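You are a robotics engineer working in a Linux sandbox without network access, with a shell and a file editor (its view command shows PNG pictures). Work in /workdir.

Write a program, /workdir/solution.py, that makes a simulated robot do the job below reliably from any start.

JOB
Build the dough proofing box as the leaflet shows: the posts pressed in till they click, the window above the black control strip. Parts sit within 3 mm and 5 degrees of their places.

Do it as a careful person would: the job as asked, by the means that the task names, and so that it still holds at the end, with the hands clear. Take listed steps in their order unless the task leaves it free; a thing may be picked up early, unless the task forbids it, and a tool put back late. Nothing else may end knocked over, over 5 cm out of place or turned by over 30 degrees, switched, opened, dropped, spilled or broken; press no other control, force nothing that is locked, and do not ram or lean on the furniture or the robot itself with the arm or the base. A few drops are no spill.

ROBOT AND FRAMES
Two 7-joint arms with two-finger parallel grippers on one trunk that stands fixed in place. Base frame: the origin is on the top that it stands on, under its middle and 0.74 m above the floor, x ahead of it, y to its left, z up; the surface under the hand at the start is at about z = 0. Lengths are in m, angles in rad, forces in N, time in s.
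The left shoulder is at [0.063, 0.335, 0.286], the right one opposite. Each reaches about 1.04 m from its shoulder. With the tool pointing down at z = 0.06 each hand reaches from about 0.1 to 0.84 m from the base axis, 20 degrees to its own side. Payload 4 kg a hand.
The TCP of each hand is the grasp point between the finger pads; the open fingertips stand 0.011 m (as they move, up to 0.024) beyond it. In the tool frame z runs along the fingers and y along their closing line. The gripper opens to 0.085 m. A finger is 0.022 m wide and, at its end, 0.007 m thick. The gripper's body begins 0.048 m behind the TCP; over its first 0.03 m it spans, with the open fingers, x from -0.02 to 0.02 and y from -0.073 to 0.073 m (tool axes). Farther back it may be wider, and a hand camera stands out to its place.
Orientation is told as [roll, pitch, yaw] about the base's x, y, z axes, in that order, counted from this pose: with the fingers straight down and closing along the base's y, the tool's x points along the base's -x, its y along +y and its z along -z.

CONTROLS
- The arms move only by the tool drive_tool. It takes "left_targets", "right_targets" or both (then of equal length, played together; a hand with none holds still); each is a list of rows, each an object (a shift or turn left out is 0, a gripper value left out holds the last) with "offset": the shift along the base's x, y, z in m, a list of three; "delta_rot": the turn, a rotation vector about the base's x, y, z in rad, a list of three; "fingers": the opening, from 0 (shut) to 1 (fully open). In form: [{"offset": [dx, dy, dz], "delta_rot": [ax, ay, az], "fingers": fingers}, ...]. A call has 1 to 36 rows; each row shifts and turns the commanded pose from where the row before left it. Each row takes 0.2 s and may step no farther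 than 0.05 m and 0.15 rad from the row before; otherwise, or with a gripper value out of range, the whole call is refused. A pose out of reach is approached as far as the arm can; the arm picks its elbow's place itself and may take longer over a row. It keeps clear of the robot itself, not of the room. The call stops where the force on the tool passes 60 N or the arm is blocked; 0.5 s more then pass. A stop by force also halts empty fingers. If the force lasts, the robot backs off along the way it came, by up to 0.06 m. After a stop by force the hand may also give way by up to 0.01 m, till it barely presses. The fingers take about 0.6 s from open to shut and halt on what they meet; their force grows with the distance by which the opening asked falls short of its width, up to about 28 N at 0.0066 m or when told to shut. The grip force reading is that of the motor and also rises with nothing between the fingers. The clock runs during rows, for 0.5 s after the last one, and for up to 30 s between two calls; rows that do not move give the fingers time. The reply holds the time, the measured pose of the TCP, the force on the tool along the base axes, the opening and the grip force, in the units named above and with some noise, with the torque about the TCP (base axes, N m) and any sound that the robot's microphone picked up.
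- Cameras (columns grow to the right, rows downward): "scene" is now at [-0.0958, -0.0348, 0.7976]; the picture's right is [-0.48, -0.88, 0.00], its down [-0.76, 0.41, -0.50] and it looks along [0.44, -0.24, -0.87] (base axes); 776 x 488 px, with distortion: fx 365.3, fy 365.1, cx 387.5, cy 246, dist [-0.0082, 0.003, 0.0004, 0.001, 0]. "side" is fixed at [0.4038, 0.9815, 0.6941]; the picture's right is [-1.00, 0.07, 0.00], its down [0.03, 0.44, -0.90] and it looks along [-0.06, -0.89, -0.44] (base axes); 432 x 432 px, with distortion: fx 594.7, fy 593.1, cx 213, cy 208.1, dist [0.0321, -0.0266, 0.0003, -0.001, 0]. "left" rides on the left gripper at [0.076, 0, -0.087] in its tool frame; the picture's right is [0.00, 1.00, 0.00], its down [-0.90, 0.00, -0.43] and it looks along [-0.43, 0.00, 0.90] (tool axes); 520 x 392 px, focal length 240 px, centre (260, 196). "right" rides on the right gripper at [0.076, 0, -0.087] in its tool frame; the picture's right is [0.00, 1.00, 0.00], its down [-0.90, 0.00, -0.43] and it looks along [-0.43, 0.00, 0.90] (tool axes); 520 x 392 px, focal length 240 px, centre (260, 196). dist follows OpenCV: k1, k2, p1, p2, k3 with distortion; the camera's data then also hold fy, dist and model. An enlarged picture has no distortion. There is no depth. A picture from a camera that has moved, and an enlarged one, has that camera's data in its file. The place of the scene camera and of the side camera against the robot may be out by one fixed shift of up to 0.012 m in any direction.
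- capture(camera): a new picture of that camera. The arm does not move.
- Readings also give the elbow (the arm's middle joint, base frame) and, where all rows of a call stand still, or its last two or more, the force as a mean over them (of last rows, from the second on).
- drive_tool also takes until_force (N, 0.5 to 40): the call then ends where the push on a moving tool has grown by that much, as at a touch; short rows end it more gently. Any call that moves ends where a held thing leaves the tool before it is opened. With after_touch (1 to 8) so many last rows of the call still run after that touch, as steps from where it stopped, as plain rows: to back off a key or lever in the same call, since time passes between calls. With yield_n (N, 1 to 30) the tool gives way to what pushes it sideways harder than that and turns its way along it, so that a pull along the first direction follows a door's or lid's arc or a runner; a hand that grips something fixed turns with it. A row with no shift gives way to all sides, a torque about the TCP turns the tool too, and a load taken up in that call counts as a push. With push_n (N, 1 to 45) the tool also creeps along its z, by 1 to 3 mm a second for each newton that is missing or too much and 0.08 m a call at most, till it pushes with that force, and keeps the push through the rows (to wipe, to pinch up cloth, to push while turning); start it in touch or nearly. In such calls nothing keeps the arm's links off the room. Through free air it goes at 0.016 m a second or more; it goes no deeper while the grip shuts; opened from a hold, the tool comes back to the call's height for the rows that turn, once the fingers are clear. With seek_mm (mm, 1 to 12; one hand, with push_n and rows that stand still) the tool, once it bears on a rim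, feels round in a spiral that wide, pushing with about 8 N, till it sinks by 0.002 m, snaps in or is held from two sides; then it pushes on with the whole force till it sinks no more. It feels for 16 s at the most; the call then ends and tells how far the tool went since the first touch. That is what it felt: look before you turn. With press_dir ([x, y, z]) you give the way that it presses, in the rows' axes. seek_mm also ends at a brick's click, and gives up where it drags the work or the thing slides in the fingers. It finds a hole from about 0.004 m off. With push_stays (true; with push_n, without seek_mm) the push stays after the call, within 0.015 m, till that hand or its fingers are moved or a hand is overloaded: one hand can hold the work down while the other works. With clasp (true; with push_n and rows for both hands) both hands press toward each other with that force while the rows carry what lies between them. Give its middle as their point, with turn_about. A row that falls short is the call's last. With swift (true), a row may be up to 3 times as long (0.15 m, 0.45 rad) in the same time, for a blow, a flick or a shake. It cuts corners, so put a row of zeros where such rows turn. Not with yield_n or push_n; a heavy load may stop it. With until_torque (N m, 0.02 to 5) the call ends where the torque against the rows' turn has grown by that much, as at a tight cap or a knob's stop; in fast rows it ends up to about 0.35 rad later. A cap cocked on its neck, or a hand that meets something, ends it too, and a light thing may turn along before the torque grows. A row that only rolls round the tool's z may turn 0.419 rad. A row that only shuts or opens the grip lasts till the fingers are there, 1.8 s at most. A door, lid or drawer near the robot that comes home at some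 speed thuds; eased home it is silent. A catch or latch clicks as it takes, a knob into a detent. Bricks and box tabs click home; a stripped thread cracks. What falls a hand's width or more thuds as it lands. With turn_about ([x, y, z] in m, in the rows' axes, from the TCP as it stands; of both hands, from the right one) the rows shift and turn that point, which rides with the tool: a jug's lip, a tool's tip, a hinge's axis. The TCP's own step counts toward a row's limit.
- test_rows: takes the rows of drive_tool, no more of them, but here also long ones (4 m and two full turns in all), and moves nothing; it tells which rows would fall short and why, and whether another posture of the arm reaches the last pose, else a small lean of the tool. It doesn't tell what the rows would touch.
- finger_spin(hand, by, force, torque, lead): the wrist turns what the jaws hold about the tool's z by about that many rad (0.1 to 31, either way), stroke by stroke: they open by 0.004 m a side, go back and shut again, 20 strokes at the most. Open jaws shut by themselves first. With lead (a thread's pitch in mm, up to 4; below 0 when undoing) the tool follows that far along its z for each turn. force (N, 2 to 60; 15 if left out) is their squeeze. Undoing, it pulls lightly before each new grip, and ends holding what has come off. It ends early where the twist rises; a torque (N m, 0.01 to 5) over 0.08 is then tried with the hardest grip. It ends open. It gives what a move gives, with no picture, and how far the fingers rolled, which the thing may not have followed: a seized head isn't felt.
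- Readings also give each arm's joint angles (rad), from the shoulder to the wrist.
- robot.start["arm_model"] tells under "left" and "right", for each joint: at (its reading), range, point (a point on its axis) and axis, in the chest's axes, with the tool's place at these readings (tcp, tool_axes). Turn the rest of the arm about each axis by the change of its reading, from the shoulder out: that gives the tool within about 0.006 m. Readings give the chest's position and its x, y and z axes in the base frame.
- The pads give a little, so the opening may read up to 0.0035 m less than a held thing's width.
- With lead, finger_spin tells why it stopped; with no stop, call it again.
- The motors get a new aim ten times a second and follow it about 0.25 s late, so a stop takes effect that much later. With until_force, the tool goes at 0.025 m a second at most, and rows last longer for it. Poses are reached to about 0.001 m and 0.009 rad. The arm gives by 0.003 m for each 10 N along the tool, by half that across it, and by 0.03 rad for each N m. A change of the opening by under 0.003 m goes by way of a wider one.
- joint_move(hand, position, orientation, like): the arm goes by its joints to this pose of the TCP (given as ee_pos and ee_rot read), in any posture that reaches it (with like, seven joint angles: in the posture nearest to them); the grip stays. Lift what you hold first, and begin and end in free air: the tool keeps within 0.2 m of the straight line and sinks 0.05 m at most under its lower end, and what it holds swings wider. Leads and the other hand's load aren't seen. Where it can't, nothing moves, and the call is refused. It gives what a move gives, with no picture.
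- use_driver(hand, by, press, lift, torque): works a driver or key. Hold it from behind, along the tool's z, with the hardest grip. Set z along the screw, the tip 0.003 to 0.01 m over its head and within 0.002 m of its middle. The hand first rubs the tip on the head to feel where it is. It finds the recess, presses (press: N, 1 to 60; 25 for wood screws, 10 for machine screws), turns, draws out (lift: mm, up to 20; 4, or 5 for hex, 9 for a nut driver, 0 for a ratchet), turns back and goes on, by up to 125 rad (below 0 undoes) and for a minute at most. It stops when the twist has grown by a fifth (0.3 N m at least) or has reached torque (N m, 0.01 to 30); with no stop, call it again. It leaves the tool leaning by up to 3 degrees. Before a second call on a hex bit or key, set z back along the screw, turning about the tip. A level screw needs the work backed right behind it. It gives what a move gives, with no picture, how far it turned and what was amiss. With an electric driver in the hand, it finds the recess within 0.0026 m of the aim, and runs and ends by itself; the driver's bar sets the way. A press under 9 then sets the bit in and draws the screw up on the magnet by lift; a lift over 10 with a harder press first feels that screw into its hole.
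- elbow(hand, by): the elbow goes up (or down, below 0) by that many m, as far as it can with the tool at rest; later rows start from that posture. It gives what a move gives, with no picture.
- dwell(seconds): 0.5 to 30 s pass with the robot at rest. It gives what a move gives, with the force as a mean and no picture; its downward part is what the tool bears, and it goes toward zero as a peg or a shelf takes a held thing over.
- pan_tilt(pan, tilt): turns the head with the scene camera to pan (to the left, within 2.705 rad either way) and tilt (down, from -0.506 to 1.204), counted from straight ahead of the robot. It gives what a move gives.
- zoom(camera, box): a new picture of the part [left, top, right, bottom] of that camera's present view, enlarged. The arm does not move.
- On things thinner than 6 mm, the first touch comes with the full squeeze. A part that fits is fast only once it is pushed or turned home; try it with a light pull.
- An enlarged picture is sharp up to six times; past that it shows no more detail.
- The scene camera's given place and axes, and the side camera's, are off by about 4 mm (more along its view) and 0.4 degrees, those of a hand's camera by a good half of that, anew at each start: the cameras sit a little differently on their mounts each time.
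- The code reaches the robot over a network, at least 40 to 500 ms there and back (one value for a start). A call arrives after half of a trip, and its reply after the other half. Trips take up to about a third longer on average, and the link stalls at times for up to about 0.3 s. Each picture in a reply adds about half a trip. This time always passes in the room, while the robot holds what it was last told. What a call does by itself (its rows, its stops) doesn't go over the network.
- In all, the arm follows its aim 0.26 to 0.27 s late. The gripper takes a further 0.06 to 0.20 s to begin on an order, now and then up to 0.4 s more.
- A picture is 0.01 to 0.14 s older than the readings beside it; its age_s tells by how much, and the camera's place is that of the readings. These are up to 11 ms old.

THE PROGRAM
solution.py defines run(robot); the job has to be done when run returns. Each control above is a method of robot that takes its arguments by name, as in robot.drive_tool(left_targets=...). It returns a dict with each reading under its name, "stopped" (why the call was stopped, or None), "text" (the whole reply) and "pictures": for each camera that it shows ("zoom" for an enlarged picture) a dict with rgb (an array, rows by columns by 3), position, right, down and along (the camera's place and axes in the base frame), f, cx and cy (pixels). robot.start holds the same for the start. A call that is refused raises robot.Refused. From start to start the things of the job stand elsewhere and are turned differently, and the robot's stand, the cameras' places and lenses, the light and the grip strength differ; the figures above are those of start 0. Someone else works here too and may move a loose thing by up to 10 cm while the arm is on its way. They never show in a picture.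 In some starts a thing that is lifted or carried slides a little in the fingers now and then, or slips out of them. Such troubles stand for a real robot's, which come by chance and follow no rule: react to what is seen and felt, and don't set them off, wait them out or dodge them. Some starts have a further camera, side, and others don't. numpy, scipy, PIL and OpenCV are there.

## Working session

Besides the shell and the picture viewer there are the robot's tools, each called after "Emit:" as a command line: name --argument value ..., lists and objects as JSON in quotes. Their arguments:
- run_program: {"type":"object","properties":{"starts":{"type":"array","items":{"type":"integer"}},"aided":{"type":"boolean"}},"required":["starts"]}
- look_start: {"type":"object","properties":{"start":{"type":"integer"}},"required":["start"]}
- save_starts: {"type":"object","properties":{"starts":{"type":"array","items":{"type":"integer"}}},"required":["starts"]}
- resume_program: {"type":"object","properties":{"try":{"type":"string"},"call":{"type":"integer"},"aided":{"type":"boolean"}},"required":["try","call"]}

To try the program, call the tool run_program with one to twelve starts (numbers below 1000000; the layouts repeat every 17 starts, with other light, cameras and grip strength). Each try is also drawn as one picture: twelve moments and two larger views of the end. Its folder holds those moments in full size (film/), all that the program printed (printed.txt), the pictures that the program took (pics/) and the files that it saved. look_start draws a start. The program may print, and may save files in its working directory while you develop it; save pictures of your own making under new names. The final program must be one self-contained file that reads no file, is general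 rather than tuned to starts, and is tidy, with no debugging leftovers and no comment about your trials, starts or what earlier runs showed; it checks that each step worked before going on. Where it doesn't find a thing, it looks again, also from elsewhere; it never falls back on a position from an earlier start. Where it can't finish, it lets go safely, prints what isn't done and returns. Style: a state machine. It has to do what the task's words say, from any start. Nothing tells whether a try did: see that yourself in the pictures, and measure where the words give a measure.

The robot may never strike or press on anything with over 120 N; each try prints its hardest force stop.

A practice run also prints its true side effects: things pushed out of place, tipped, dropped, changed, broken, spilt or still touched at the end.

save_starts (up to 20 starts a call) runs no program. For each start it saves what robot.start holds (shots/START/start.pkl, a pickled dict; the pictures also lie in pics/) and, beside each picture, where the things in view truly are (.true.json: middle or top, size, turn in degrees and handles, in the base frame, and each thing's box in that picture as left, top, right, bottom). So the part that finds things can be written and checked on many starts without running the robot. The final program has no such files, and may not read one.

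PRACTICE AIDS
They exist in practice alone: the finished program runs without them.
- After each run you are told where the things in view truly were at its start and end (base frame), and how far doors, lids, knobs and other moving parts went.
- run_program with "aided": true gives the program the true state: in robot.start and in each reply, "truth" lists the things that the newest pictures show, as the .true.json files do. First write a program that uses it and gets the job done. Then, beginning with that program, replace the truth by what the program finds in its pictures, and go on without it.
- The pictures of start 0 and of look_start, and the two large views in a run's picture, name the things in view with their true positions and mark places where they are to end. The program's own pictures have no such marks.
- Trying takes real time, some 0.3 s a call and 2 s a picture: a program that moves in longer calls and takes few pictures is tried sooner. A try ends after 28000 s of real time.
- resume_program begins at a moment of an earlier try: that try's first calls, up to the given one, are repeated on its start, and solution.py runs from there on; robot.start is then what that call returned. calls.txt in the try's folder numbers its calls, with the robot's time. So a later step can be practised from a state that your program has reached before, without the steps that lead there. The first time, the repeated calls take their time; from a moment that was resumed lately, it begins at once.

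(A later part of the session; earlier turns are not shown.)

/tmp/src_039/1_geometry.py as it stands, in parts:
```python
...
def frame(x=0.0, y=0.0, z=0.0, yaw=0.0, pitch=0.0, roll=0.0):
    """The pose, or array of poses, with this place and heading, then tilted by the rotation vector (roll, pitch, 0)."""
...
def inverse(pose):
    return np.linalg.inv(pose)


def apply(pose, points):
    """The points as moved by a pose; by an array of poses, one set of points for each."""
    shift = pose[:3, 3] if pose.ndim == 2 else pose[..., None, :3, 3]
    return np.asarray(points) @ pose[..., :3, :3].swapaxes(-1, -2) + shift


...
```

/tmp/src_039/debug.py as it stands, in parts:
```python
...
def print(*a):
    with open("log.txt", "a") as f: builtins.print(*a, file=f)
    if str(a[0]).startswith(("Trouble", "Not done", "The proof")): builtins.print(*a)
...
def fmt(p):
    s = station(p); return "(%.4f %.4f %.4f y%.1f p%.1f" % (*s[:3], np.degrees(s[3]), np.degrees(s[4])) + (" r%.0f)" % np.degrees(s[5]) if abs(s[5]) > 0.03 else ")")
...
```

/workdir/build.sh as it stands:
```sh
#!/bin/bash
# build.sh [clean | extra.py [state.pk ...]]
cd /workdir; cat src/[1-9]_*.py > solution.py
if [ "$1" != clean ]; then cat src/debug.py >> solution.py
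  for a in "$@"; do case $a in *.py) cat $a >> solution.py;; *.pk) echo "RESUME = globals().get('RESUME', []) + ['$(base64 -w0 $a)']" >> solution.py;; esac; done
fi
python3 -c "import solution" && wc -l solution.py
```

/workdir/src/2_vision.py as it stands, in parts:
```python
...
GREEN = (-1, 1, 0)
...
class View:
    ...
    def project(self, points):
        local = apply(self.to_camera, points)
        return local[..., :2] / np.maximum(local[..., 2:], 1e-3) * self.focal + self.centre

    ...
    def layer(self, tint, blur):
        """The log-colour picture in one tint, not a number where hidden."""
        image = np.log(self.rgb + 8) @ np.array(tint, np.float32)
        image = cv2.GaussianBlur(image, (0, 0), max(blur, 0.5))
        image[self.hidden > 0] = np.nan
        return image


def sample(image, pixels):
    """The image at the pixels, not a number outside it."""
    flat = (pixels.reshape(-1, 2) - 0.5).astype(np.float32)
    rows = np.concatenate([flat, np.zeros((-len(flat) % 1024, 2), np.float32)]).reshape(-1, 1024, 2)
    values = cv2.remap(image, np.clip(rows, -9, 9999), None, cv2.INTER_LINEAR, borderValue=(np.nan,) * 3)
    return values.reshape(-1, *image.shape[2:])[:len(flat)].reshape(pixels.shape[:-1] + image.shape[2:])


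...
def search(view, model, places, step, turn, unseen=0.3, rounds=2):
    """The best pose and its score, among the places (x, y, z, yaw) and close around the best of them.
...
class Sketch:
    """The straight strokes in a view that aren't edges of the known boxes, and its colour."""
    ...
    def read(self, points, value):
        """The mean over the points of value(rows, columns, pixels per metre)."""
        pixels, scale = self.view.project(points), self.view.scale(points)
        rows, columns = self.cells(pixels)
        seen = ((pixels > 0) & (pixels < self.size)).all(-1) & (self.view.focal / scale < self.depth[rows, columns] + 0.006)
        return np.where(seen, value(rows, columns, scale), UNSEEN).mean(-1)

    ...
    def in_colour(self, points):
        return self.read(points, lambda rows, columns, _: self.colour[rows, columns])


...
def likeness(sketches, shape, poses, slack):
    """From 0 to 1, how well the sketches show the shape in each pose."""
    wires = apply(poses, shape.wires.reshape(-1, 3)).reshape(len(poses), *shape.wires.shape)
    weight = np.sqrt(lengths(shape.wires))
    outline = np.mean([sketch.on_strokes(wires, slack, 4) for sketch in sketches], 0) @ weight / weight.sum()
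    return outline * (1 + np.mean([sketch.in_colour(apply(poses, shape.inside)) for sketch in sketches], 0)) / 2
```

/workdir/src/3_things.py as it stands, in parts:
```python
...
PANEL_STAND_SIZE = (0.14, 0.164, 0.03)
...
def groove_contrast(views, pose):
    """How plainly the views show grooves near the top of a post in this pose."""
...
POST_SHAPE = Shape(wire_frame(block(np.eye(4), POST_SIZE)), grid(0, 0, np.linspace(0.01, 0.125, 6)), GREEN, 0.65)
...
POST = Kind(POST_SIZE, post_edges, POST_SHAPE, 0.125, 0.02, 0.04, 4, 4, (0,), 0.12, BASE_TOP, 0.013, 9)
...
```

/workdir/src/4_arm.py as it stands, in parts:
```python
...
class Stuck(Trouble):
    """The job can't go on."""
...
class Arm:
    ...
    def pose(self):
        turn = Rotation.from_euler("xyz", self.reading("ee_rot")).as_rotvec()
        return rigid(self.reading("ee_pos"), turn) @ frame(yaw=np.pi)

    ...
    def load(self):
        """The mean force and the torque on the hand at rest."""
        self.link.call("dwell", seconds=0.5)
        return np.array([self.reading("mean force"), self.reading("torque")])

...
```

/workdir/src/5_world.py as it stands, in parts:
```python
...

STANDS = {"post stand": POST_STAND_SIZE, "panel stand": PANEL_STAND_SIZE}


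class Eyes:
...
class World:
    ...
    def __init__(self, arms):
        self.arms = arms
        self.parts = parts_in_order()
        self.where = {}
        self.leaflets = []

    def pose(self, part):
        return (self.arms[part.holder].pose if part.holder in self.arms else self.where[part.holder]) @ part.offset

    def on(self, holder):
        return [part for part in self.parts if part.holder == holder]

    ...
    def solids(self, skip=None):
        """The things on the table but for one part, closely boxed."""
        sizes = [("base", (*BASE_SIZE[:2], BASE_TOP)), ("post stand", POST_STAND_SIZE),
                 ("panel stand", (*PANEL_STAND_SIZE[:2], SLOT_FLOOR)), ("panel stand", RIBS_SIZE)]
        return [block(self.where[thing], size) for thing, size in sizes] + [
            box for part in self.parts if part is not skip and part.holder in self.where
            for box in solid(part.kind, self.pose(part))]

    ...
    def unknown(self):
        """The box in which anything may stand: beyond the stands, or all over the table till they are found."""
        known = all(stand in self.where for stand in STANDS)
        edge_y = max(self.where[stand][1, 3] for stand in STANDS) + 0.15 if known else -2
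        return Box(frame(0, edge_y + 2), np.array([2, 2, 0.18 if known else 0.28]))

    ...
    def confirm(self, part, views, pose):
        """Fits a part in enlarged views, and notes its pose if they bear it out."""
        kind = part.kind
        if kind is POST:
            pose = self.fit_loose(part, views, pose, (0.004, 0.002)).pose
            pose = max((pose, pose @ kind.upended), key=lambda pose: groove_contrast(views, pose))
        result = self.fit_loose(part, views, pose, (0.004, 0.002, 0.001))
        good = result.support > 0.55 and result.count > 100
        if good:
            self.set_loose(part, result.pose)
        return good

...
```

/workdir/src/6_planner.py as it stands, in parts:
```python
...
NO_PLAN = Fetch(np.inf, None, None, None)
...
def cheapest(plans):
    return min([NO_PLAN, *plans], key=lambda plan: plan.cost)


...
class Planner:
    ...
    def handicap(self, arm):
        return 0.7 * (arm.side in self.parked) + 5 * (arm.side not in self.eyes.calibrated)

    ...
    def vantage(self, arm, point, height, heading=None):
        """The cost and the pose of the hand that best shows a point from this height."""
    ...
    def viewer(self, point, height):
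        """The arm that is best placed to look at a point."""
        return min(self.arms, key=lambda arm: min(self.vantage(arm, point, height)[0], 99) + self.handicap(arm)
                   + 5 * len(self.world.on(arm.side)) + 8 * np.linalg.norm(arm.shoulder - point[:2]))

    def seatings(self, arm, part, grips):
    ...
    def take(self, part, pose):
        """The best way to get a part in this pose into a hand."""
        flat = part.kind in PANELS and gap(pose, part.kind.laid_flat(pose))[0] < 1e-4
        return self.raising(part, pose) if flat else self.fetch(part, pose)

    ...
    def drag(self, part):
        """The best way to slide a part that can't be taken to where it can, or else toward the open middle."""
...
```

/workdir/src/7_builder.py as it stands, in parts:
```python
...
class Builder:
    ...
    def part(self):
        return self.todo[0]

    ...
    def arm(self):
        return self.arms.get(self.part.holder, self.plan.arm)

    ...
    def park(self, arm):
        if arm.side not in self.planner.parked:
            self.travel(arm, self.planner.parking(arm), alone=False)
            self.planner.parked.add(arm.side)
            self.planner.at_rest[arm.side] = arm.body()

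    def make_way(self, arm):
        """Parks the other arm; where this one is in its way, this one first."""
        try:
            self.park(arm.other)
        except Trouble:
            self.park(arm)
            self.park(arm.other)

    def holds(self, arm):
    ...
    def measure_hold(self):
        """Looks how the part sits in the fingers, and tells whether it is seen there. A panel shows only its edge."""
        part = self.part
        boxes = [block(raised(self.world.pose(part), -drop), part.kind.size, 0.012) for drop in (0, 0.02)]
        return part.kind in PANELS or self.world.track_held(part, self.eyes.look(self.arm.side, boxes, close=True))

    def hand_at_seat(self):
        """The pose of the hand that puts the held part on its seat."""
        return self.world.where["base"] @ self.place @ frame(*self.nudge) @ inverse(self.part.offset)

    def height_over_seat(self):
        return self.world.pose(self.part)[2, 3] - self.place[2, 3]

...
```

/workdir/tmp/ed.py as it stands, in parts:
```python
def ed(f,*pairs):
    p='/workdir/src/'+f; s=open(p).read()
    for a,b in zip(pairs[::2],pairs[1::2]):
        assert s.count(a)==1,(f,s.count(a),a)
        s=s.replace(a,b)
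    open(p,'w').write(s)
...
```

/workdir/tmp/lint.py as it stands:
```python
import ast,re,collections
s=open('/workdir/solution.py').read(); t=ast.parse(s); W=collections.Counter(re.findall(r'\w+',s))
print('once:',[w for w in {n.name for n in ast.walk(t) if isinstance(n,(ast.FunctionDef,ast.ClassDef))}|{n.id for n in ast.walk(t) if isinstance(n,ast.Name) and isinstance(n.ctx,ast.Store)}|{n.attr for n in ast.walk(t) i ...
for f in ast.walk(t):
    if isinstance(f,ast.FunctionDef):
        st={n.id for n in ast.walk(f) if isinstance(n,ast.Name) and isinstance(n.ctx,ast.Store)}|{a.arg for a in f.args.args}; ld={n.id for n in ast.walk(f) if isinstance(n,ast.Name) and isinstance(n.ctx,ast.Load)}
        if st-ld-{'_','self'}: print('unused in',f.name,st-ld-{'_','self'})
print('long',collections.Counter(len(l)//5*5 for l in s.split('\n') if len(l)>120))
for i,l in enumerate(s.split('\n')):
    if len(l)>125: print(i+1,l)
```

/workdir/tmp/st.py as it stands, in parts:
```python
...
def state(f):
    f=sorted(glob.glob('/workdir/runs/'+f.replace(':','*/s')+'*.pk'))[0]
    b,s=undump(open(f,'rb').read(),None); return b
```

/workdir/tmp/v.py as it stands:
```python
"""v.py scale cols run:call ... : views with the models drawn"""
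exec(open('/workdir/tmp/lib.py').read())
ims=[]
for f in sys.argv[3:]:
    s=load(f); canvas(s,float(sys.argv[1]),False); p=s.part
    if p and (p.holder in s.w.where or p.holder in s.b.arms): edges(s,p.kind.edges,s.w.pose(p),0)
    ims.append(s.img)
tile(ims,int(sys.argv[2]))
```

View /workdir/tmp/a.png

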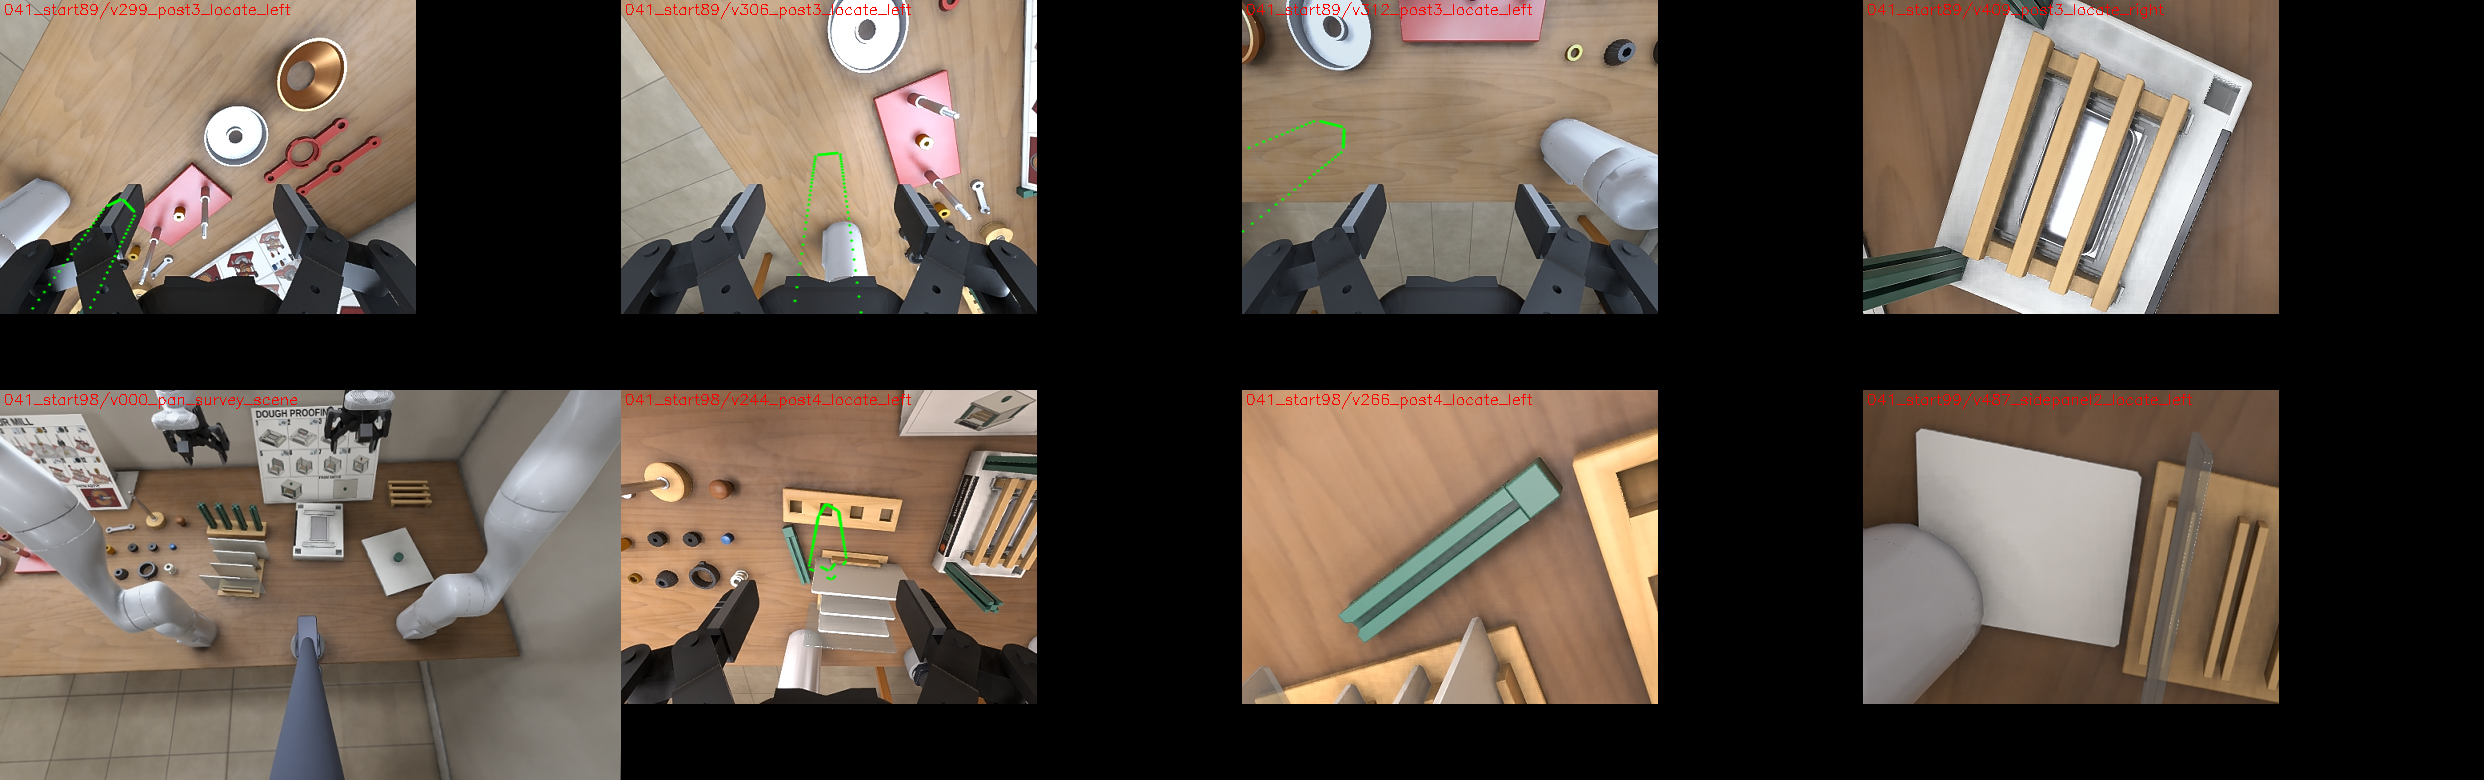

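```bash
cd /workdir; cat > tmp/x.py <<'E'
import json,glob,numpy as np,collections
own={"proofer base","water pan","slatted rack","proofer lid","post stand","panel stand","corner post","long back panel","short side panel","clear window panel"}
rows=[]
for s in range(17):
    T={}
    for k in range(s,120,17):
      for f in glob.glob(f'shots/{k}/pics/*.true.json'):
        d=json.load(open(f)); d=d if isinstance(d,list) else d.get('things',d)
        if not T: first=k
        if k!=first: continue
        for t in d: T[(t['name'],tuple(np.round(t.get('centre',t.get('top')),2)))]=t
    if not T: print(s,'none'); continue
    st=[t for t in T.values() if 'stand' in t['name'] and t['name'] in own]
    e=max(t['centre'][1] for t in st)
    out=[]
    for t in T.values():
        if t['name'] in own or 'centre' not in t or 'size' not in t: continue
        r=np.hypot(*t['size'][:2])/2
        if t['centre'][1]>e: out.append((round(t['centre'][1]-r-e,3),t['name'],round(t['centre'][2]+t['size'][2]/2,3),round(t['centre'][0],2)))
    out.sort(); print(s,round(e,2),out[:3],'| tall',[o for o in out if o[2]>0.05][:2])
E
python3 tmp/x.py; python3 tmp/v.py 0.7 5 041_start89:{316,319,322,325,328} $(ls runs/041_start89/v3[34]*.pkl | head -5) 
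```

```text
0 0.11 [(np.float64(0.119), 'crank knob', 0.042, 0.47)] | tall []
1 0.25 [(np.float64(0.181), 'crank knob', 0.042, 0.47)] | tall []Traceback (most recent call last):
  File "/workdir/tmp/x.py", line 14, in <module>
    e=max(t['centre'][1] for t in st)
ValueError: max() iterable argument is empty
```

View /workdir/tmp/a.png

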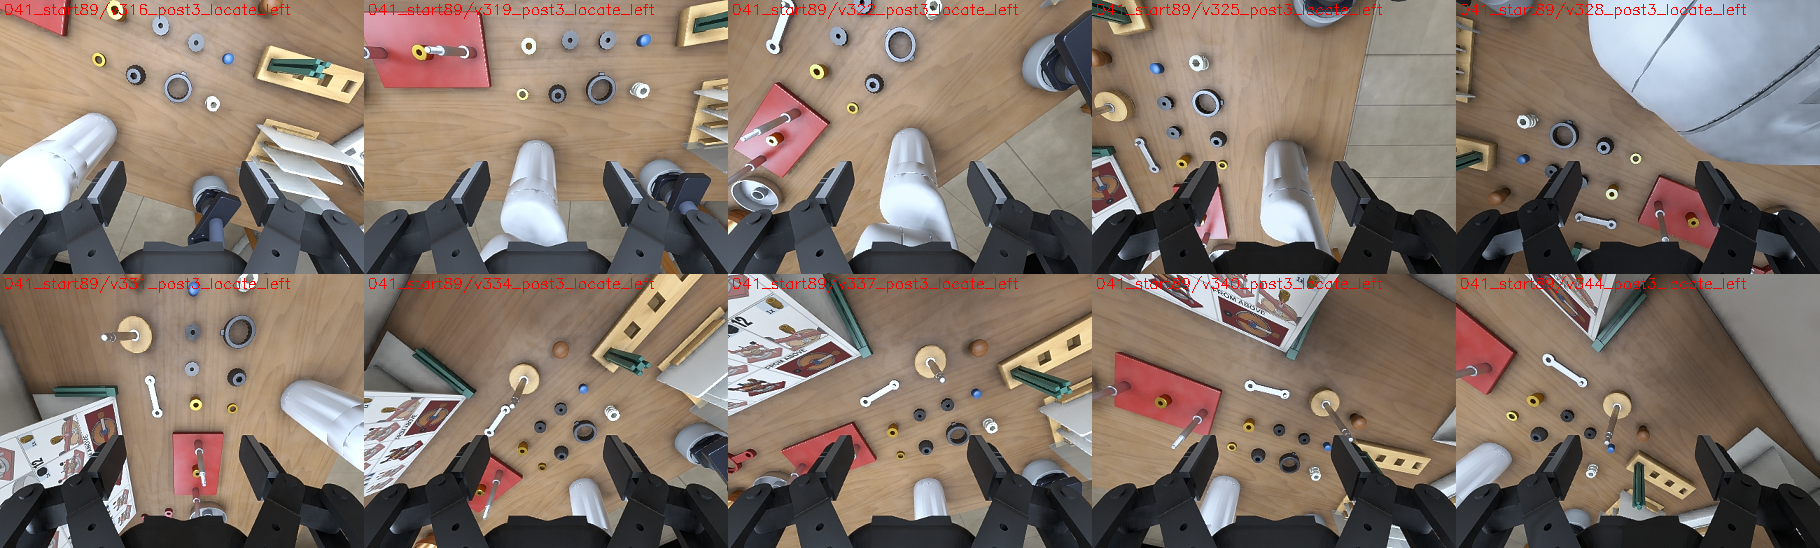

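```bash
cd /workdir; sed -n '/^class Shape\|^Shape/,$p' src/2_vision.py; sed -n 1,75p src/2_vision.py
```

```text
Shape = namedtuple("Shape", "wires inside tint contrast")
SLANTS = 12
UNSEEN = 0.3    # what a point that can't be seen counts for


def slant(lines):
    along = lines[..., 1, :] - lines[..., 0, :]
    return np.arctan2(along[..., 1], along[..., 0]) * SLANTS / np.pi


def dotted(lines, count):
    """Evenly spaced points on each line."""
    shares = (np.arange(count)[:, None] + 0.5) / count
    return lines[..., :1, :] * (1 - shares) + lines[..., 1:, :] * shares


class Sketch:
    """The straight strokes in a view that aren't edges of the known boxes, and its colour."""

    def __init__(self, view, known, shape):
        self.view, self.size = view, np.array(view.hidden.shape[::-1])
        detector = cv2.createLineSegmentDetector(cv2.LSD_REFINE_STD, 0.8, 0.6, 1.0)
        strokes = [np.zeros((0, 2, 2))]
        for tint, gain in ((LIGHT, 70), (COOL, 120), (GREEN, 120)):
            image = np.log(view.rgb + 8) @ np.array(tint, np.float32)
            lines = detector.detect(np.uint8(np.clip(128 + gain * (image - (image.max() + image.min()) / 2), 0, 255)))[0]
            strokes += [] if lines is None else [lines.reshape(-1, 2, 2) + 0.5]
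        strokes = np.concatenate(strokes)
        wires = np.concatenate([wire_frame(box) for box in known])
        wires = wires[(apply(view.to_camera, wires)[..., 2] > 0.03).all(1)]
        apart = self.distances(view.project(wires))[(self.bins(strokes), *self.cells(dotted(strokes, 5)))]
        strokes = strokes[(apart.mean(1) > 2.5) & (sample(np.float32(view.hidden), strokes.mean(1)) == 0)]
        self.strokes = strokes[lengths(strokes) > 18]
        self.apart = self.distances(strokes[lengths(strokes) > 7])
        pixels = grid(np.arange(self.size[1]), np.arange(self.size[0]))[:, ::-1] + 0.5
        self.depth = np.where(view.hidden, 0, first_hit(view.eye, view.rays(pixels), known).reshape(view.hidden.shape))
        colour = view.layer(shape.tint, 1)
        self.colour = np.clip(3 * (colour - np.nanpercentile(colour, 20)) / shape.contrast - 2, 0, 1)

    def distances(self, lines):
        """For each slant, how far each pixel is from a line of that slant."""
        canvas = np.ones((SLANTS, *self.view.hidden.shape), np.uint8)
        for line, angle in zip(np.int32(lines), slant(lines)):
            for index in (np.floor(angle), np.ceil(angle)):
                cv2.line(canvas[int(index) % SLANTS], *line, 0)
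        return np.minimum([cv2.distanceTransform(layer, cv2.DIST_L2, 3) for layer in canvas], 999)

    @staticmethod
    def bins(lines):
        return np.int32(np.round(slant(lines)))[..., None] % SLANTS

    def cells(self, pixels):
        return np.moveaxis(np.int32(np.clip(pixels, 0, self.size - 1)), -1, 0)[::-1]

    def read(self, points, value):
        """The mean over the points of value(rows, columns, pixels per metre)."""
        pixels, scale = self.view.project(points), self.view.scale(points)
        rows, columns = self.cells(pixels)
        seen = ((pixels > 0) & (pixels < self.size)).all(-1) & (self.view.focal / scale < self.depth[rows, columns] + 0.006)
        return np.where(seen, value(rows, columns, scale), UNSEEN).mean(-1)

    def on_strokes(self, wires, slack, count):
        """From 0 to 1, how well strokes follow that many points on each wire, within the slack."""
        bins = self.bins(self.view.project(wires))
        return self.read(dotted(wires, count), lambda rows, columns, scale:
                         np.maximum(1 - (self.apart[bins, rows, columns] / (1.5 + slack * scale)) ** 2, 0))

    def in_colour(self, points):
        return self.read(points, lambda rows, columns, _: self.colour[rows, columns])


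def space_lines(sketches, most=60):
    """The edges over the table that the sketches agree on best."""
    lines = []
    for first, second in itertools.combinations(sketches, 2):
        rays, others = first.view.rays(first.strokes), second.view.rays(second.strokes)
        normals = unit(np.cross(others[:, 0], others[:, 1]))
        slope = np.einsum("sek,tk->ste", rays, normals)
        depth = (normals @ (second.view.eye - first.view.eye))[:, None] / np.where(np.abs(slope) < 0.05, np.inf, slope)
        ends = first.view.eye + rays[:, None] * depth[..., None]
        stroke, other = np.nonzero(((ends[..., 2] > -0.005) & (ends[..., 2] < 0.24) & (depth > 0.05)).all(-1))
        ends, target = ends[stroke, other], second.strokes[other]
        along = target[:, 1] - target[:, 0]
        share = np.einsum("sek,sk->se", second.view.project(ends) - target[:, :1], along) / lengths(target)[:, None] ** 2
        lines.append(ends[np.ptp(np.clip(share, 0, 1), axis=1) > 0.4 * np.maximum(np.ptp(share, axis=1), 1)])
    lines = np.concatenate(lines)
    lines = lines[(lengths(lines) > 0.03) & (lengths(lines) < 0.24)]
    merit = np.mean([sketch.on_strokes(lines, 0, 8) for sketch in sketches], 0) + np.minimum(lengths(lines), 0.1)
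    return distinct(lines, merit, lines.mean(1), 0.008, most)


def hunches(sketches, shape):
    """The poses that lay one of a shape's wires on an edge in space."""
    lines = space_lines(sketches)
    spins = frame(yaw=np.arange(-np.pi, np.pi, np.pi / 36))
    poses = [np.zeros((0, 4, 4))]
    for wire in shape.wires[(shape.wires.sum(1)[:, :2] >= 0).all(1)]:
        for line in np.concatenate([lines, lines[:, ::-1]]):
            spare = lengths(wire) - lengths(line)
            if spare > -0.01:
                slides = frame(z=spread(max(spare, 0) / 2, 1 + int(np.clip(spare / 0.008, 0, 2))))
                poses.append((rod(*line, 0).pose @ slides[:, None] @ spins @ inverse(rod(*wire, 0).pose)).reshape(-1, 4, 4))
    return np.concatenate(poses)


def likeness(sketches, shape, poses, slack):
    """From 0 to 1, how well the sketches show the shape in each pose."""
    wires = apply(poses, shape.wires.reshape(-1, 3)).reshape(len(poses), *shape.wires.shape)
    weight = np.sqrt(lengths(shape.wires))
    outline = np.mean([sketch.on_strokes(wires, slack, 4) for sketch in sketches], 0) @ weight / weight.sum()
    return outline * (1 + np.mean([sketch.in_colour(apply(poses, shape.inside)) for sketch in sketches], 0)) / 2

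# ---------------------------------------------------------------- pictures

# Colour weights. On log colours they give contrasts that shade and exposure leave alone.
COOL = (-1, 0, 1)
WARM = (1, 0, -1)
GREEN = (-1, 1, 0)
YELLOW = (0, 1, -1)
LIGHT = (0, 1, 0)
BLUE = (0, 0, 1)

# One feature of a thing: its inner points exceed its outer points by `contrast` in `tint`.
# Where several points are stacked in one's place, the lowest value among them counts.
Cue = namedtuple("Cue", "tint contrast inner outer")
# Points on a thing's edges, with the direction along each edge, its outward side, the radius
# of its rounding and the tint in which the inside exceeds the outside (zero: any change).
Edges = namedtuple("Edges", "point along outward radius tint")


class View:
    """A picture, its camera, and a mask of the places in it that are hidden."""

    def __init__(self, shot, mount):
        self.rgb = np.asarray(shot["rgb"], np.float32)
        self.focal = float(shot["f"])
        self.centre = np.array([shot["cx"], shot["cy"]], float)
        if shot.get("dist") is not None:
            ideal = np.array([[self.focal, 0, shot["cx"]], [0, self.focal, shot["cy"]], [0, 0, 1]])
            lens = ideal.copy()
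            lens[1, 1] = shot["fy"]
            self.rgb = cv2.undistort(self.rgb, lens, np.array(shot["dist"], float), None, ideal)
        axes = np.array([shot["right"], shot["down"], shot["along"]], float).T
        self.nominal = rigid(shot["position"], Rotation.from_matrix(axes).as_rotvec())
        self.hidden = np.zeros(self.rgb.shape[:2], np.uint8)
        self.calibrated = bool(mount.any())
        self.remount(mount)

    def remount(self, mount):
        """Corrects the camera's pose by a shift and a turn in its own axes."""
        pose = self.nominal @ rigid(mount[:3], mount[3:])
        self.eye, self.to_camera = pose[:3, 3], inverse(pose)

    def project(self, points):
        local = apply(self.to_camera, points)
        return local[..., :2] / np.maximum(local[..., 2:], 1e-3) * self.focal + self.centre

    def rays(self, pixels):
        """The directions from the eye through the pixels, each one metre deep."""
        local = np.concatenate([(pixels - self.centre) / self.focal, np.ones((*pixels.shape[:-1], 1))], -1)
        return local @ self.to_camera[:3, :3]

    def scale(self, points):
        """Pixels per metre at the points."""
        return self.focal / np.maximum(apply(self.to_camera, points)[..., 2], 1e-3)

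    def hide(self, boxes):
        for box in boxes:
            points = np.maximum(shell(box, 0.02), (-np.inf, -np.inf, 0))
            points = points[apply(self.to_camera, points)[:, 2] > 0.005]
            if len(points) > 2:
                pixels = np.clip(self.project(points), -30000, 30000).astype(np.int32)
                cv2.fillConvexPoly(self.hidden, cv2.convexHull(pixels), 1)
        return self

    def without(self, boxes):
        """A copy in which the boxes are hidden too."""
        other = View.__new__(View)
        other.__dict__.update(self.__dict__, hidden=self.hidden.copy())
        return other.hide(boxes)

    def layer(self, tint, blur):
        """The log-colour picture in one tint, not a number where hidden."""
        image = np.log(self.rgb + 8) @ np.array(tint, np.float32)
        image = cv2.GaussianBlur(image, (0, 0), max(blur, 0.5))
        image[self.hidden > 0] = np.nan
```

```bash
cd /workdir; grep -h " confirm " runs/0[2-4]*/log.txt | grep "\['" | awk '{print $3,$4,$(NF-6),$(NF-5),$(NF-4),$(NF-1),$NF}' | sort | uniq | tail -50
```

```text
False 1.00/1 TRUE-EST(-116.7 13.6 -88.1 ['0.42', '0.28']
True 0.68/734 TRUE-EST(-1.5 1.2 0.2 ['0.64', '0.04']
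True 0.68/736 TRUE-EST(0.8 -0.7 -0.4 ['0.79', '0.02']
True 0.70/758 TRUE-EST(-1.3 1.2 0.3 ['0.80', '0.03']
True 0.74/815 TRUE-EST(-0.1 -0.3 -0.1 ['0.61', '0.01']
True 0.78/843 TRUE-EST(-1.4 1.7 -0.5 ['0.80', '0.07']
True 0.79/971 TRUE-EST(0.7 -0.2 -1.4 ['0.43', '0.02']
True 0.82/901 TRUE-EST(0.2 0.6 -0.7 ['0.88', '0.01']
True 0.83/604 TRUE-EST(-0.5 -0.6 0.5 ['0.78', '0.01']
True 0.85/551 TRUE-EST(-0.3 -0.4 0.8 ['1.24', '0.00']
True 0.85/911 TRUE-EST(-0.8 0.7 -0.9 ['0.74', '0.02']
True 0.86/683 TRUE-EST(-0.1 0.6 0.5 ['1.31', '0.00']
True 0.88/695 TRUE-EST(-0.1 -1.1 0.2 ['1.20', '0.00']
True 0.89/643 TRUE-EST(1.2 0.6 0.6 ['1.07', '0.00']
True 0.89/702 TRUE-EST(-0.3 0.6 0.5 ['0.92', '0.00']
True 0.91/719 TRUE-EST(-0.9 -0.0 0.4 ['1.06', '0.00']
True 0.91/722 TRUE-EST(-0.2 0.5 0.6 ['1.21', '0.00']
True 0.94/268 TRUE-EST(-68.5 29.9 -89.1 ['0.48', '0.19']
True 0.94/601 TRUE-EST(0.1 -0.8 0.8 ['0.99', '0.00']
True 0.94/693 TRUE-EST(0.7 0.0 0.8 ['0.76', '0.00']
```

```bash
cd /workdir; cat > tmp/x.py <<'E'
exec(open('/workdir/tmp/lib.py').read())
import re,warnings; warnings.simplefilter('ignore')
for lg in sorted(glob.glob('/workdir/runs/0[2-4]*/log.txt')):
    for l in open(lg):
        if ' confirm ' in l and "['" in l:
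            n=int(l.split()[0][1:]); m=re.search(r'\(([-\d.]+) ([-\d.]+) ([-\d.]+) y([-\d.]+) p([-\d.]+)(?: r([-\d.]+))?\)',l)
            v=[float(x or 0) for x in m.groups()]; pose=frame(*v[:3],*np.radians(v[3:]))@inverse(POST.centre)
            fs=[f for f in sorted(glob.glob(os.path.dirname(lg)+'/v*locate*.pkl')) if n-14<=int(os.path.basename(f)[1:4])<=n]
            try: V=[load(f).v for f in fs]
            except Exception as e: continue
            g=[sample(x.layer(GREEN,1),x.project(apply(pose,POST_SHAPE.inside))) for x in V]
            print(lg.split('/')[-2],n,l.split()[2:4],len(V),np.round(np.nanmedian(g),2))
E
python3 tmp/x.py
```

```text
028_start46 415 ['True', '0.91/722'] 5 0.19
028_start54 229 ['True', '0.88/695'] 5 0.09
030_start62 142 ['True', '0.83/604'] 5 0.27
030_start63 140 ['True', '0.68/736'] 5 0.24
030_start64 140 ['True', '0.68/734'] 5 0.21
030_start65 177 ['True', '0.79/971'] 5 0.4
030_start66 159 ['True', '0.89/643'] 5 0.14
030_start67 139 ['True', '0.91/719'] 5 0.2
032_start72 216 ['True', '0.82/901'] 5 0.26
041_start86 135 ['True', '0.85/551'] 5 0.11
041_start87 191 ['True', '0.86/683'] 5 0.15
041_start89 283 ['True', '0.89/702'] 5 0.28
041_start89 378 ['False', '1.00/1'] 5 -0.01
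041_start89 409 ['True', '0.94/268'] 5 0.01
041_start91 263 ['True', '0.74/815'] 5 0.35
041_start95 139 ['True', '0.78/843'] 5 0.18
041_start95 173 ['True', '0.70/758'] 5 0.19
041_start97 270 ['True', '0.94/601'] 5 0.15
041_start98 266 ['True', '0.85/911'] 5 0.17
041_start99 266 ['True', '0.94/693'] 5 0.1
```

```bash
cd /workdir; cat > tmp/x.py <<'E'
exec(open('/workdir/tmp/lib.py').read())
import re,warnings; warnings.simplefilter('ignore')
for lg in sorted(glob.glob('/workdir/runs/0[2-4]*/log.txt')):
    last=None
    for l in open(lg):
        if ' spot ' in l: last=int(l.split()[0][1:])
        if ' confirm ' in l and "['" in l:
            n=last; m=re.search(r'\(([-\d.]+) ([-\d.]+) ([-\d.]+) y([-\d.]+) p([-\d.]+)(?: r([-\d.]+))?\)',l)
            v=[float(x or 0) for x in m.groups()]; pose=frame(*v[:3],*np.radians(v[3:]))@inverse(POST.centre)
            fs=[f for f in sorted(glob.glob(os.path.dirname(lg)+'/v*locate*.pkl')) if n-14<=int(os.path.basename(f)[1:4])<=n]
            try: S_=[load(f) for f in fs]
            except Exception as e: continue
            K=[Sketch(s.v,s.w.solids(s.part),POST_SHAPE) for s in S_]
            c=np.mean([k.in_colour(apply(pose,POST_SHAPE.inside)) for k in K]); lk=likeness(K,POST_SHAPE,pose[None],0.002)[0]
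            print(lg.split('/')[-2],n,l.split()[2:4],len(K),'colour %.2f like %.2f'%(c,lk))
E
python3 tmp/x.py; grep -h " confirm " runs/0[2-4]*/log.txt | grep -v "\['" | awk '{print $3,$4,$(NF-4),$(NF-3),$(NF-2)}' | sort -t/ -k2 -n | head -30
```

```text
028_start46 400 ['True', '0.91/722'] 5 colour 0.24 like 0.39
028_start54 214 ['True', '0.88/695'] 5 colour 0.16 like 0.35
030_start62 127 ['True', '0.83/604'] 5 colour 0.47 like 0.45
030_start63 124 ['True', '0.68/736'] 5 colour 0.49 like 0.48
030_start64 125 ['True', '0.68/734'] 5 colour 0.36 like 0.44
030_start65 162 ['True', '0.79/971'] 5 colour 0.60 like 0.54
030_start66 144 ['True', '0.89/643'] 5 colour 0.23 like 0.37
030_start67 124 ['True', '0.91/719'] 5 colour 0.33 like 0.44
032_start72 201 ['True', '0.82/901'] 5 colour 0.19 like 0.39
041_start86 117 ['True', '0.85/551'] 5 colour 0.23 like 0.28
041_start87 176 ['True', '0.86/683'] 5 colour 0.15 like 0.36
041_start89 268 ['True', '0.89/702'] 5 colour 0.28 like 0.39
041_start89 361 ['False', '1.00/1'] 5 colour 0.30 like 0.21
041_start89 393 ['True', '0.94/268'] 5 colour 0.30 like 0.24
041_start91 248 ['True', '0.74/815'] 5 colour 0.87 like 0.63
041_start95 124 ['True', '0.78/843'] 5 colour 0.29 like 0.47
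041_start95 158 ['True', '0.70/758'] 5 colour 0.24 like 0.47
041_start97 254 ['True', '0.94/601'] 5 colour 0.27 like 0.35
041_start98 251 ['True', '0.85/911'] 5 colour 0.64 like 0.54
041_start99 251 ['True', '0.94/693'] 5 colour 0.26 like 0.38
False 0.31/116 TRUE-EST(83.2 27.6 -24.3
True 0.63/120 TRUE-EST(-7.7 -7.9 0.9
False 0.15/121 TRUE-EST(-51.4 197.4 148.1
False 0.15/127 TRUE-EST(-90.3 200.9 -71.9
False 0.18/141 TRUE-EST(17.9 -267.0 -274.9
False 0.22/186 TRUE-EST(-54.0 -198.6 -97.8
True 0.58/191 TRUE-EST(-28.9 0.4 0.9
False 0.26/207 TRUE-EST(-53.0 199.1 176.1
False 0.31/208 TRUE-EST(-100.0 16.3 23.2
False 0.26/210 TRUE-EST(154.0 200.4 57.2
False 0.48/212 TRUE-EST(-100.4 16.0 -41.0
True 0.82/216 TRUE-EST(-1.2 -0.3 9.5
True 0.88/226 TRUE-EST(-11.8 -0.7 0.0
False 0.27/228 TRUE-EST(83.5 -280.4 28.5
False 0.28/228 TRUE-EST(145.7 238.2 21.2
False 0.28/229 TRUE-EST(178.0 -201.3 -53.5
False 0.48/229 TRUE-EST(0.1 -1.2 5.4
False 0.28/236 TRUE-EST(60.0 285.6 59.7
False 0.34/237 TRUE-EST(-23.2 22.9 4.0
False 0.28/239 TRUE-EST(163.9 -222.4 -0.7
False 0.29/240 TRUE-EST(98.6 -282.5 -75.0
False 0.30/247 TRUE-EST(153.9 243.9 4.9
True 0.89/250 TRUE-EST(-0.9 0.6 0.8
True 0.56/251 TRUE-EST(1.9 -0.8 2.1
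False 0.31/263 TRUE-EST(-139.6 240.9 3.3
False 0.32/265 TRUE-EST(-160.8 -244.1 -0.3
False 0.32/269 TRUE-EST(280.9 -255.3 36.9
True 0.61/273 TRUE-EST(0.3 1.4 1.5
True 0.61/275 TRUE-EST(-1.6 0.6 3.4
False 0.33/277 TRUE-EST(-240.6 -237.4 -21.7
```

```bash
cd /workdir; cp -r src /tmp/src_041; cat > tmp/x.py <<'E'
exec(open('tmp/ed.py').read())
ed('7_builder.py',
'''            self.park(arm.other)
        except Trouble:
''','''            self.park(arm.other)
        except Dropped:
            raise
        except Trouble:
''',
'''        part = self.part
        self.plan = self.planner.take(part, self.world.pose(part))
        if self.plan.cost > 30 and part.holder == part.name:
            self.plan = cheapest([self.plan, self.planner.drag(part)])
        if self.plan is NO_PLAN:
            raise Stuck(f"no arm can take the {part.name} to its seat")
        return {Fetch: self.approach, Scoop: self.scoop, Raising: self.back_up, Drag: self.drag}[type(self.plan)]
''','''        part = self.part
        for free_lane in FREE_LANES:
            self.world.free_lane = free_lane
            self.plan = self.planner.take(part, self.world.pose(part))
            if self.plan.cost > 30 and part.holder == part.name:
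                self.plan = cheapest([self.plan, self.planner.drag(part)])
            if self.plan is not NO_PLAN:
                return {Fetch: self.approach, Scoop: self.scoop, Raising: self.back_up, Drag: self.drag}[type(self.plan)]
        raise Stuck(f"no arm can take the {part.name} to its seat")
''')
ed('5_world.py',
'''"panel stand": PANEL_STAND_SIZE}
''','''"panel stand": PANEL_STAND_SIZE}
FREE_LANES = (0.15, 0.19, 0.26)     # how far beyond the stands' middle a hand may go low: as a rule, and if it has to
''',
'''        self.leaflets = []

    def pose''','''        self.leaflets = []
        self.free_lane = FREE_LANES[0]

    def pose''',
'for stand in STANDS) + 0.15 if','for stand in STANDS) + self.free_lane if',
'''            pose = max((pose, pose @ kind.upended), key=lambda pose: groove_contrast(views, pose))
''','''            ends = [groove_contrast(views, end) for end in (pose, pose @ kind.upended)]
            if min(ends) >= 0.25 * max(ends):
                return False
            pose = pose if ends[0] > ends[1] else pose @ kind.upended
''')
ed('6_planner.py',
'''        """The arm that is best placed to look at a point."""
        return min(self.arms, key=lambda arm: min(self.vantage(arm, point, height)[0], 99) + self.handicap(arm)
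                   + 5 * len(self.world.on(arm.side)) + 8 * np.linalg.norm(arm.shoulder - point[:2]))
''','''        """The arm that is best placed to look at a point. One that holds a part looks itself, unless the part screens it."""
        def cost(arm):
            held = sum(-15 if part.kind.slender else 5 for part in self.world.on(arm.side))
            return (min(self.vantage(arm, point, height)[0], 99) + self.handicap(arm) + held
                    + 8 * np.linalg.norm(arm.shoulder - point[:2]))

        return min(self.arms, key=cost)
''')
E
python3 tmp/x.py; cat > tmp/x.py <<'E'
exec(open('/workdir/tmp/st.py').read())
for f in ('041_start98:266','041_start99:487'):
    b=state(f); p=b.part
    if '99' in f: b.world.where[p.name]=b.world.where[p.name]@frame(-0.029)
    print(f,fmt(b.world.pose(p)@p.kind.centre))
    for lane in (0.15,0.17,0.19,0.26):
        b.world.free_lane=lane; t=time.time(); pl=b.planner.take(p,b.world.pose(p)); d=b.planner.drag(p)
        print(lane,type(pl).__name__,pl.cost,d.cost,getattr(d,'shift',None),pl.arm and hasattr(pl,'reach') and fmt(b.world.pose(p)@pl.reach),round(time.time()-t))
E
python3 tmp/x.py
```

```text
041_start98:266 (0.3303 0.3291 0.0098 y-76.8 p0.0 r90)
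0.15 Fetch inf inf None None 2
0.17 Fetch 27.52211946760034 41.608581131117276 [-0.025  0.025  0.   ] (0.3628 0.3367 0.0290 y13.2 p17.0) 2
0.19 Fetch 27.52211946760034 39.40892961040024 [-0.025  0.025  0.   ] (0.3628 0.3367 0.0290 y13.2 p17.0) 2
0.26 Fetch 27.52211946760034 37.28802362631422 [-0.025  0.075  0.   ] (0.3628 0.3367 0.0290 y13.2 p17.0) 4
041_start99:487 (0.1197 0.3898 0.0020 y11.8 p0.0 r90)
0.15 Fetch inf inf None None 4
0.17 Fetch inf inf None None 4
0.19 Fetch inf inf None None 5
0.26 Fetch inf inf None None 8
```

```bash
cd /workdir; sed -i 's/FREE_LANES = (0.15, 0.19, 0.26)/FREE_LANES = (0.15, 0.18, 0.24)/' src/5_world.py; ./build.sh clean; python3 tmp/lint.py; ./build.sh; grep -c INJECT solution.py; cat tmp/sm2.sh; df -h /workdir | tail -1
```

```text
2455 solution.py
once: []
long Counter({120: 24, 125: 6})
2593 solution.py
0
#!/bin/bash
# sm2.sh run-prefix: one compact story per try
for d in /workdir/runs/$1*; do echo "== $(basename $d)"; python3 - $d/log.txt <<'P'
import sys,re
out=[];astray=False
for l in open(sys.argv[1]):
    l=l.strip(); m=re.match(r'#(\d+) t=\d+ real=\d+ (\w+) (.*)',l)
    if m:
        n,s,p=m.groups()
        if s=='LOST': out.append('\n LOST %s#%s'%(p,n)); astray=True
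        elif s in('RETRY',): out.append('r')
        elif s in('RECOVER','SET_DOWN','HAND_OVER','LET_LIE','LET_GO','TIP_UP','CATCH','SEARCH','INSPECT','LOCATE','GIVE_UP'): out.append(s[:7].lower()+n)
    elif l.startswith('INJECT'): out.append('inj')
    elif 'confirm' in l:
        m=re.search(r'confirm (\w)\w+ (\S+) \((\S+) (\S+) (\S+).*tilt (\d+) +(?:TRUE-EST\((\S+) (\S+) (\S+))?',l); g=m.groups()
        out.append('[%s %.2f %.2f %.3f%s]'%(g[0],*map(float,g[2:5]),' e%.0f'%sum(float(x)**2 for x in g[6:9])**.5 if g[6] else ''))
    elif l.startswith('plan') and astray:
        w=l.split(); out.append('%s-%s%.0f'%(w[1][:4],w[2][0],float(w[4])))
    elif l.startswith('placed') and astray: out.append('PLACED'); astray=False
    elif l.startswith('Trouble') and 'left the f' not in l: out.append('{%s}'%' '.join(l.split()[2:7]))
    elif l.startswith(('Not done','Traceback')): out.append('\n '+l)
s=' '.join(out); s=re.sub(r'(?: r)+(?= )',lambda m:' r%d'%(len(m.group())//2),s); print(s[:1500])
P
done
/dev/vda        252G  6.8G   75G   9% /
```

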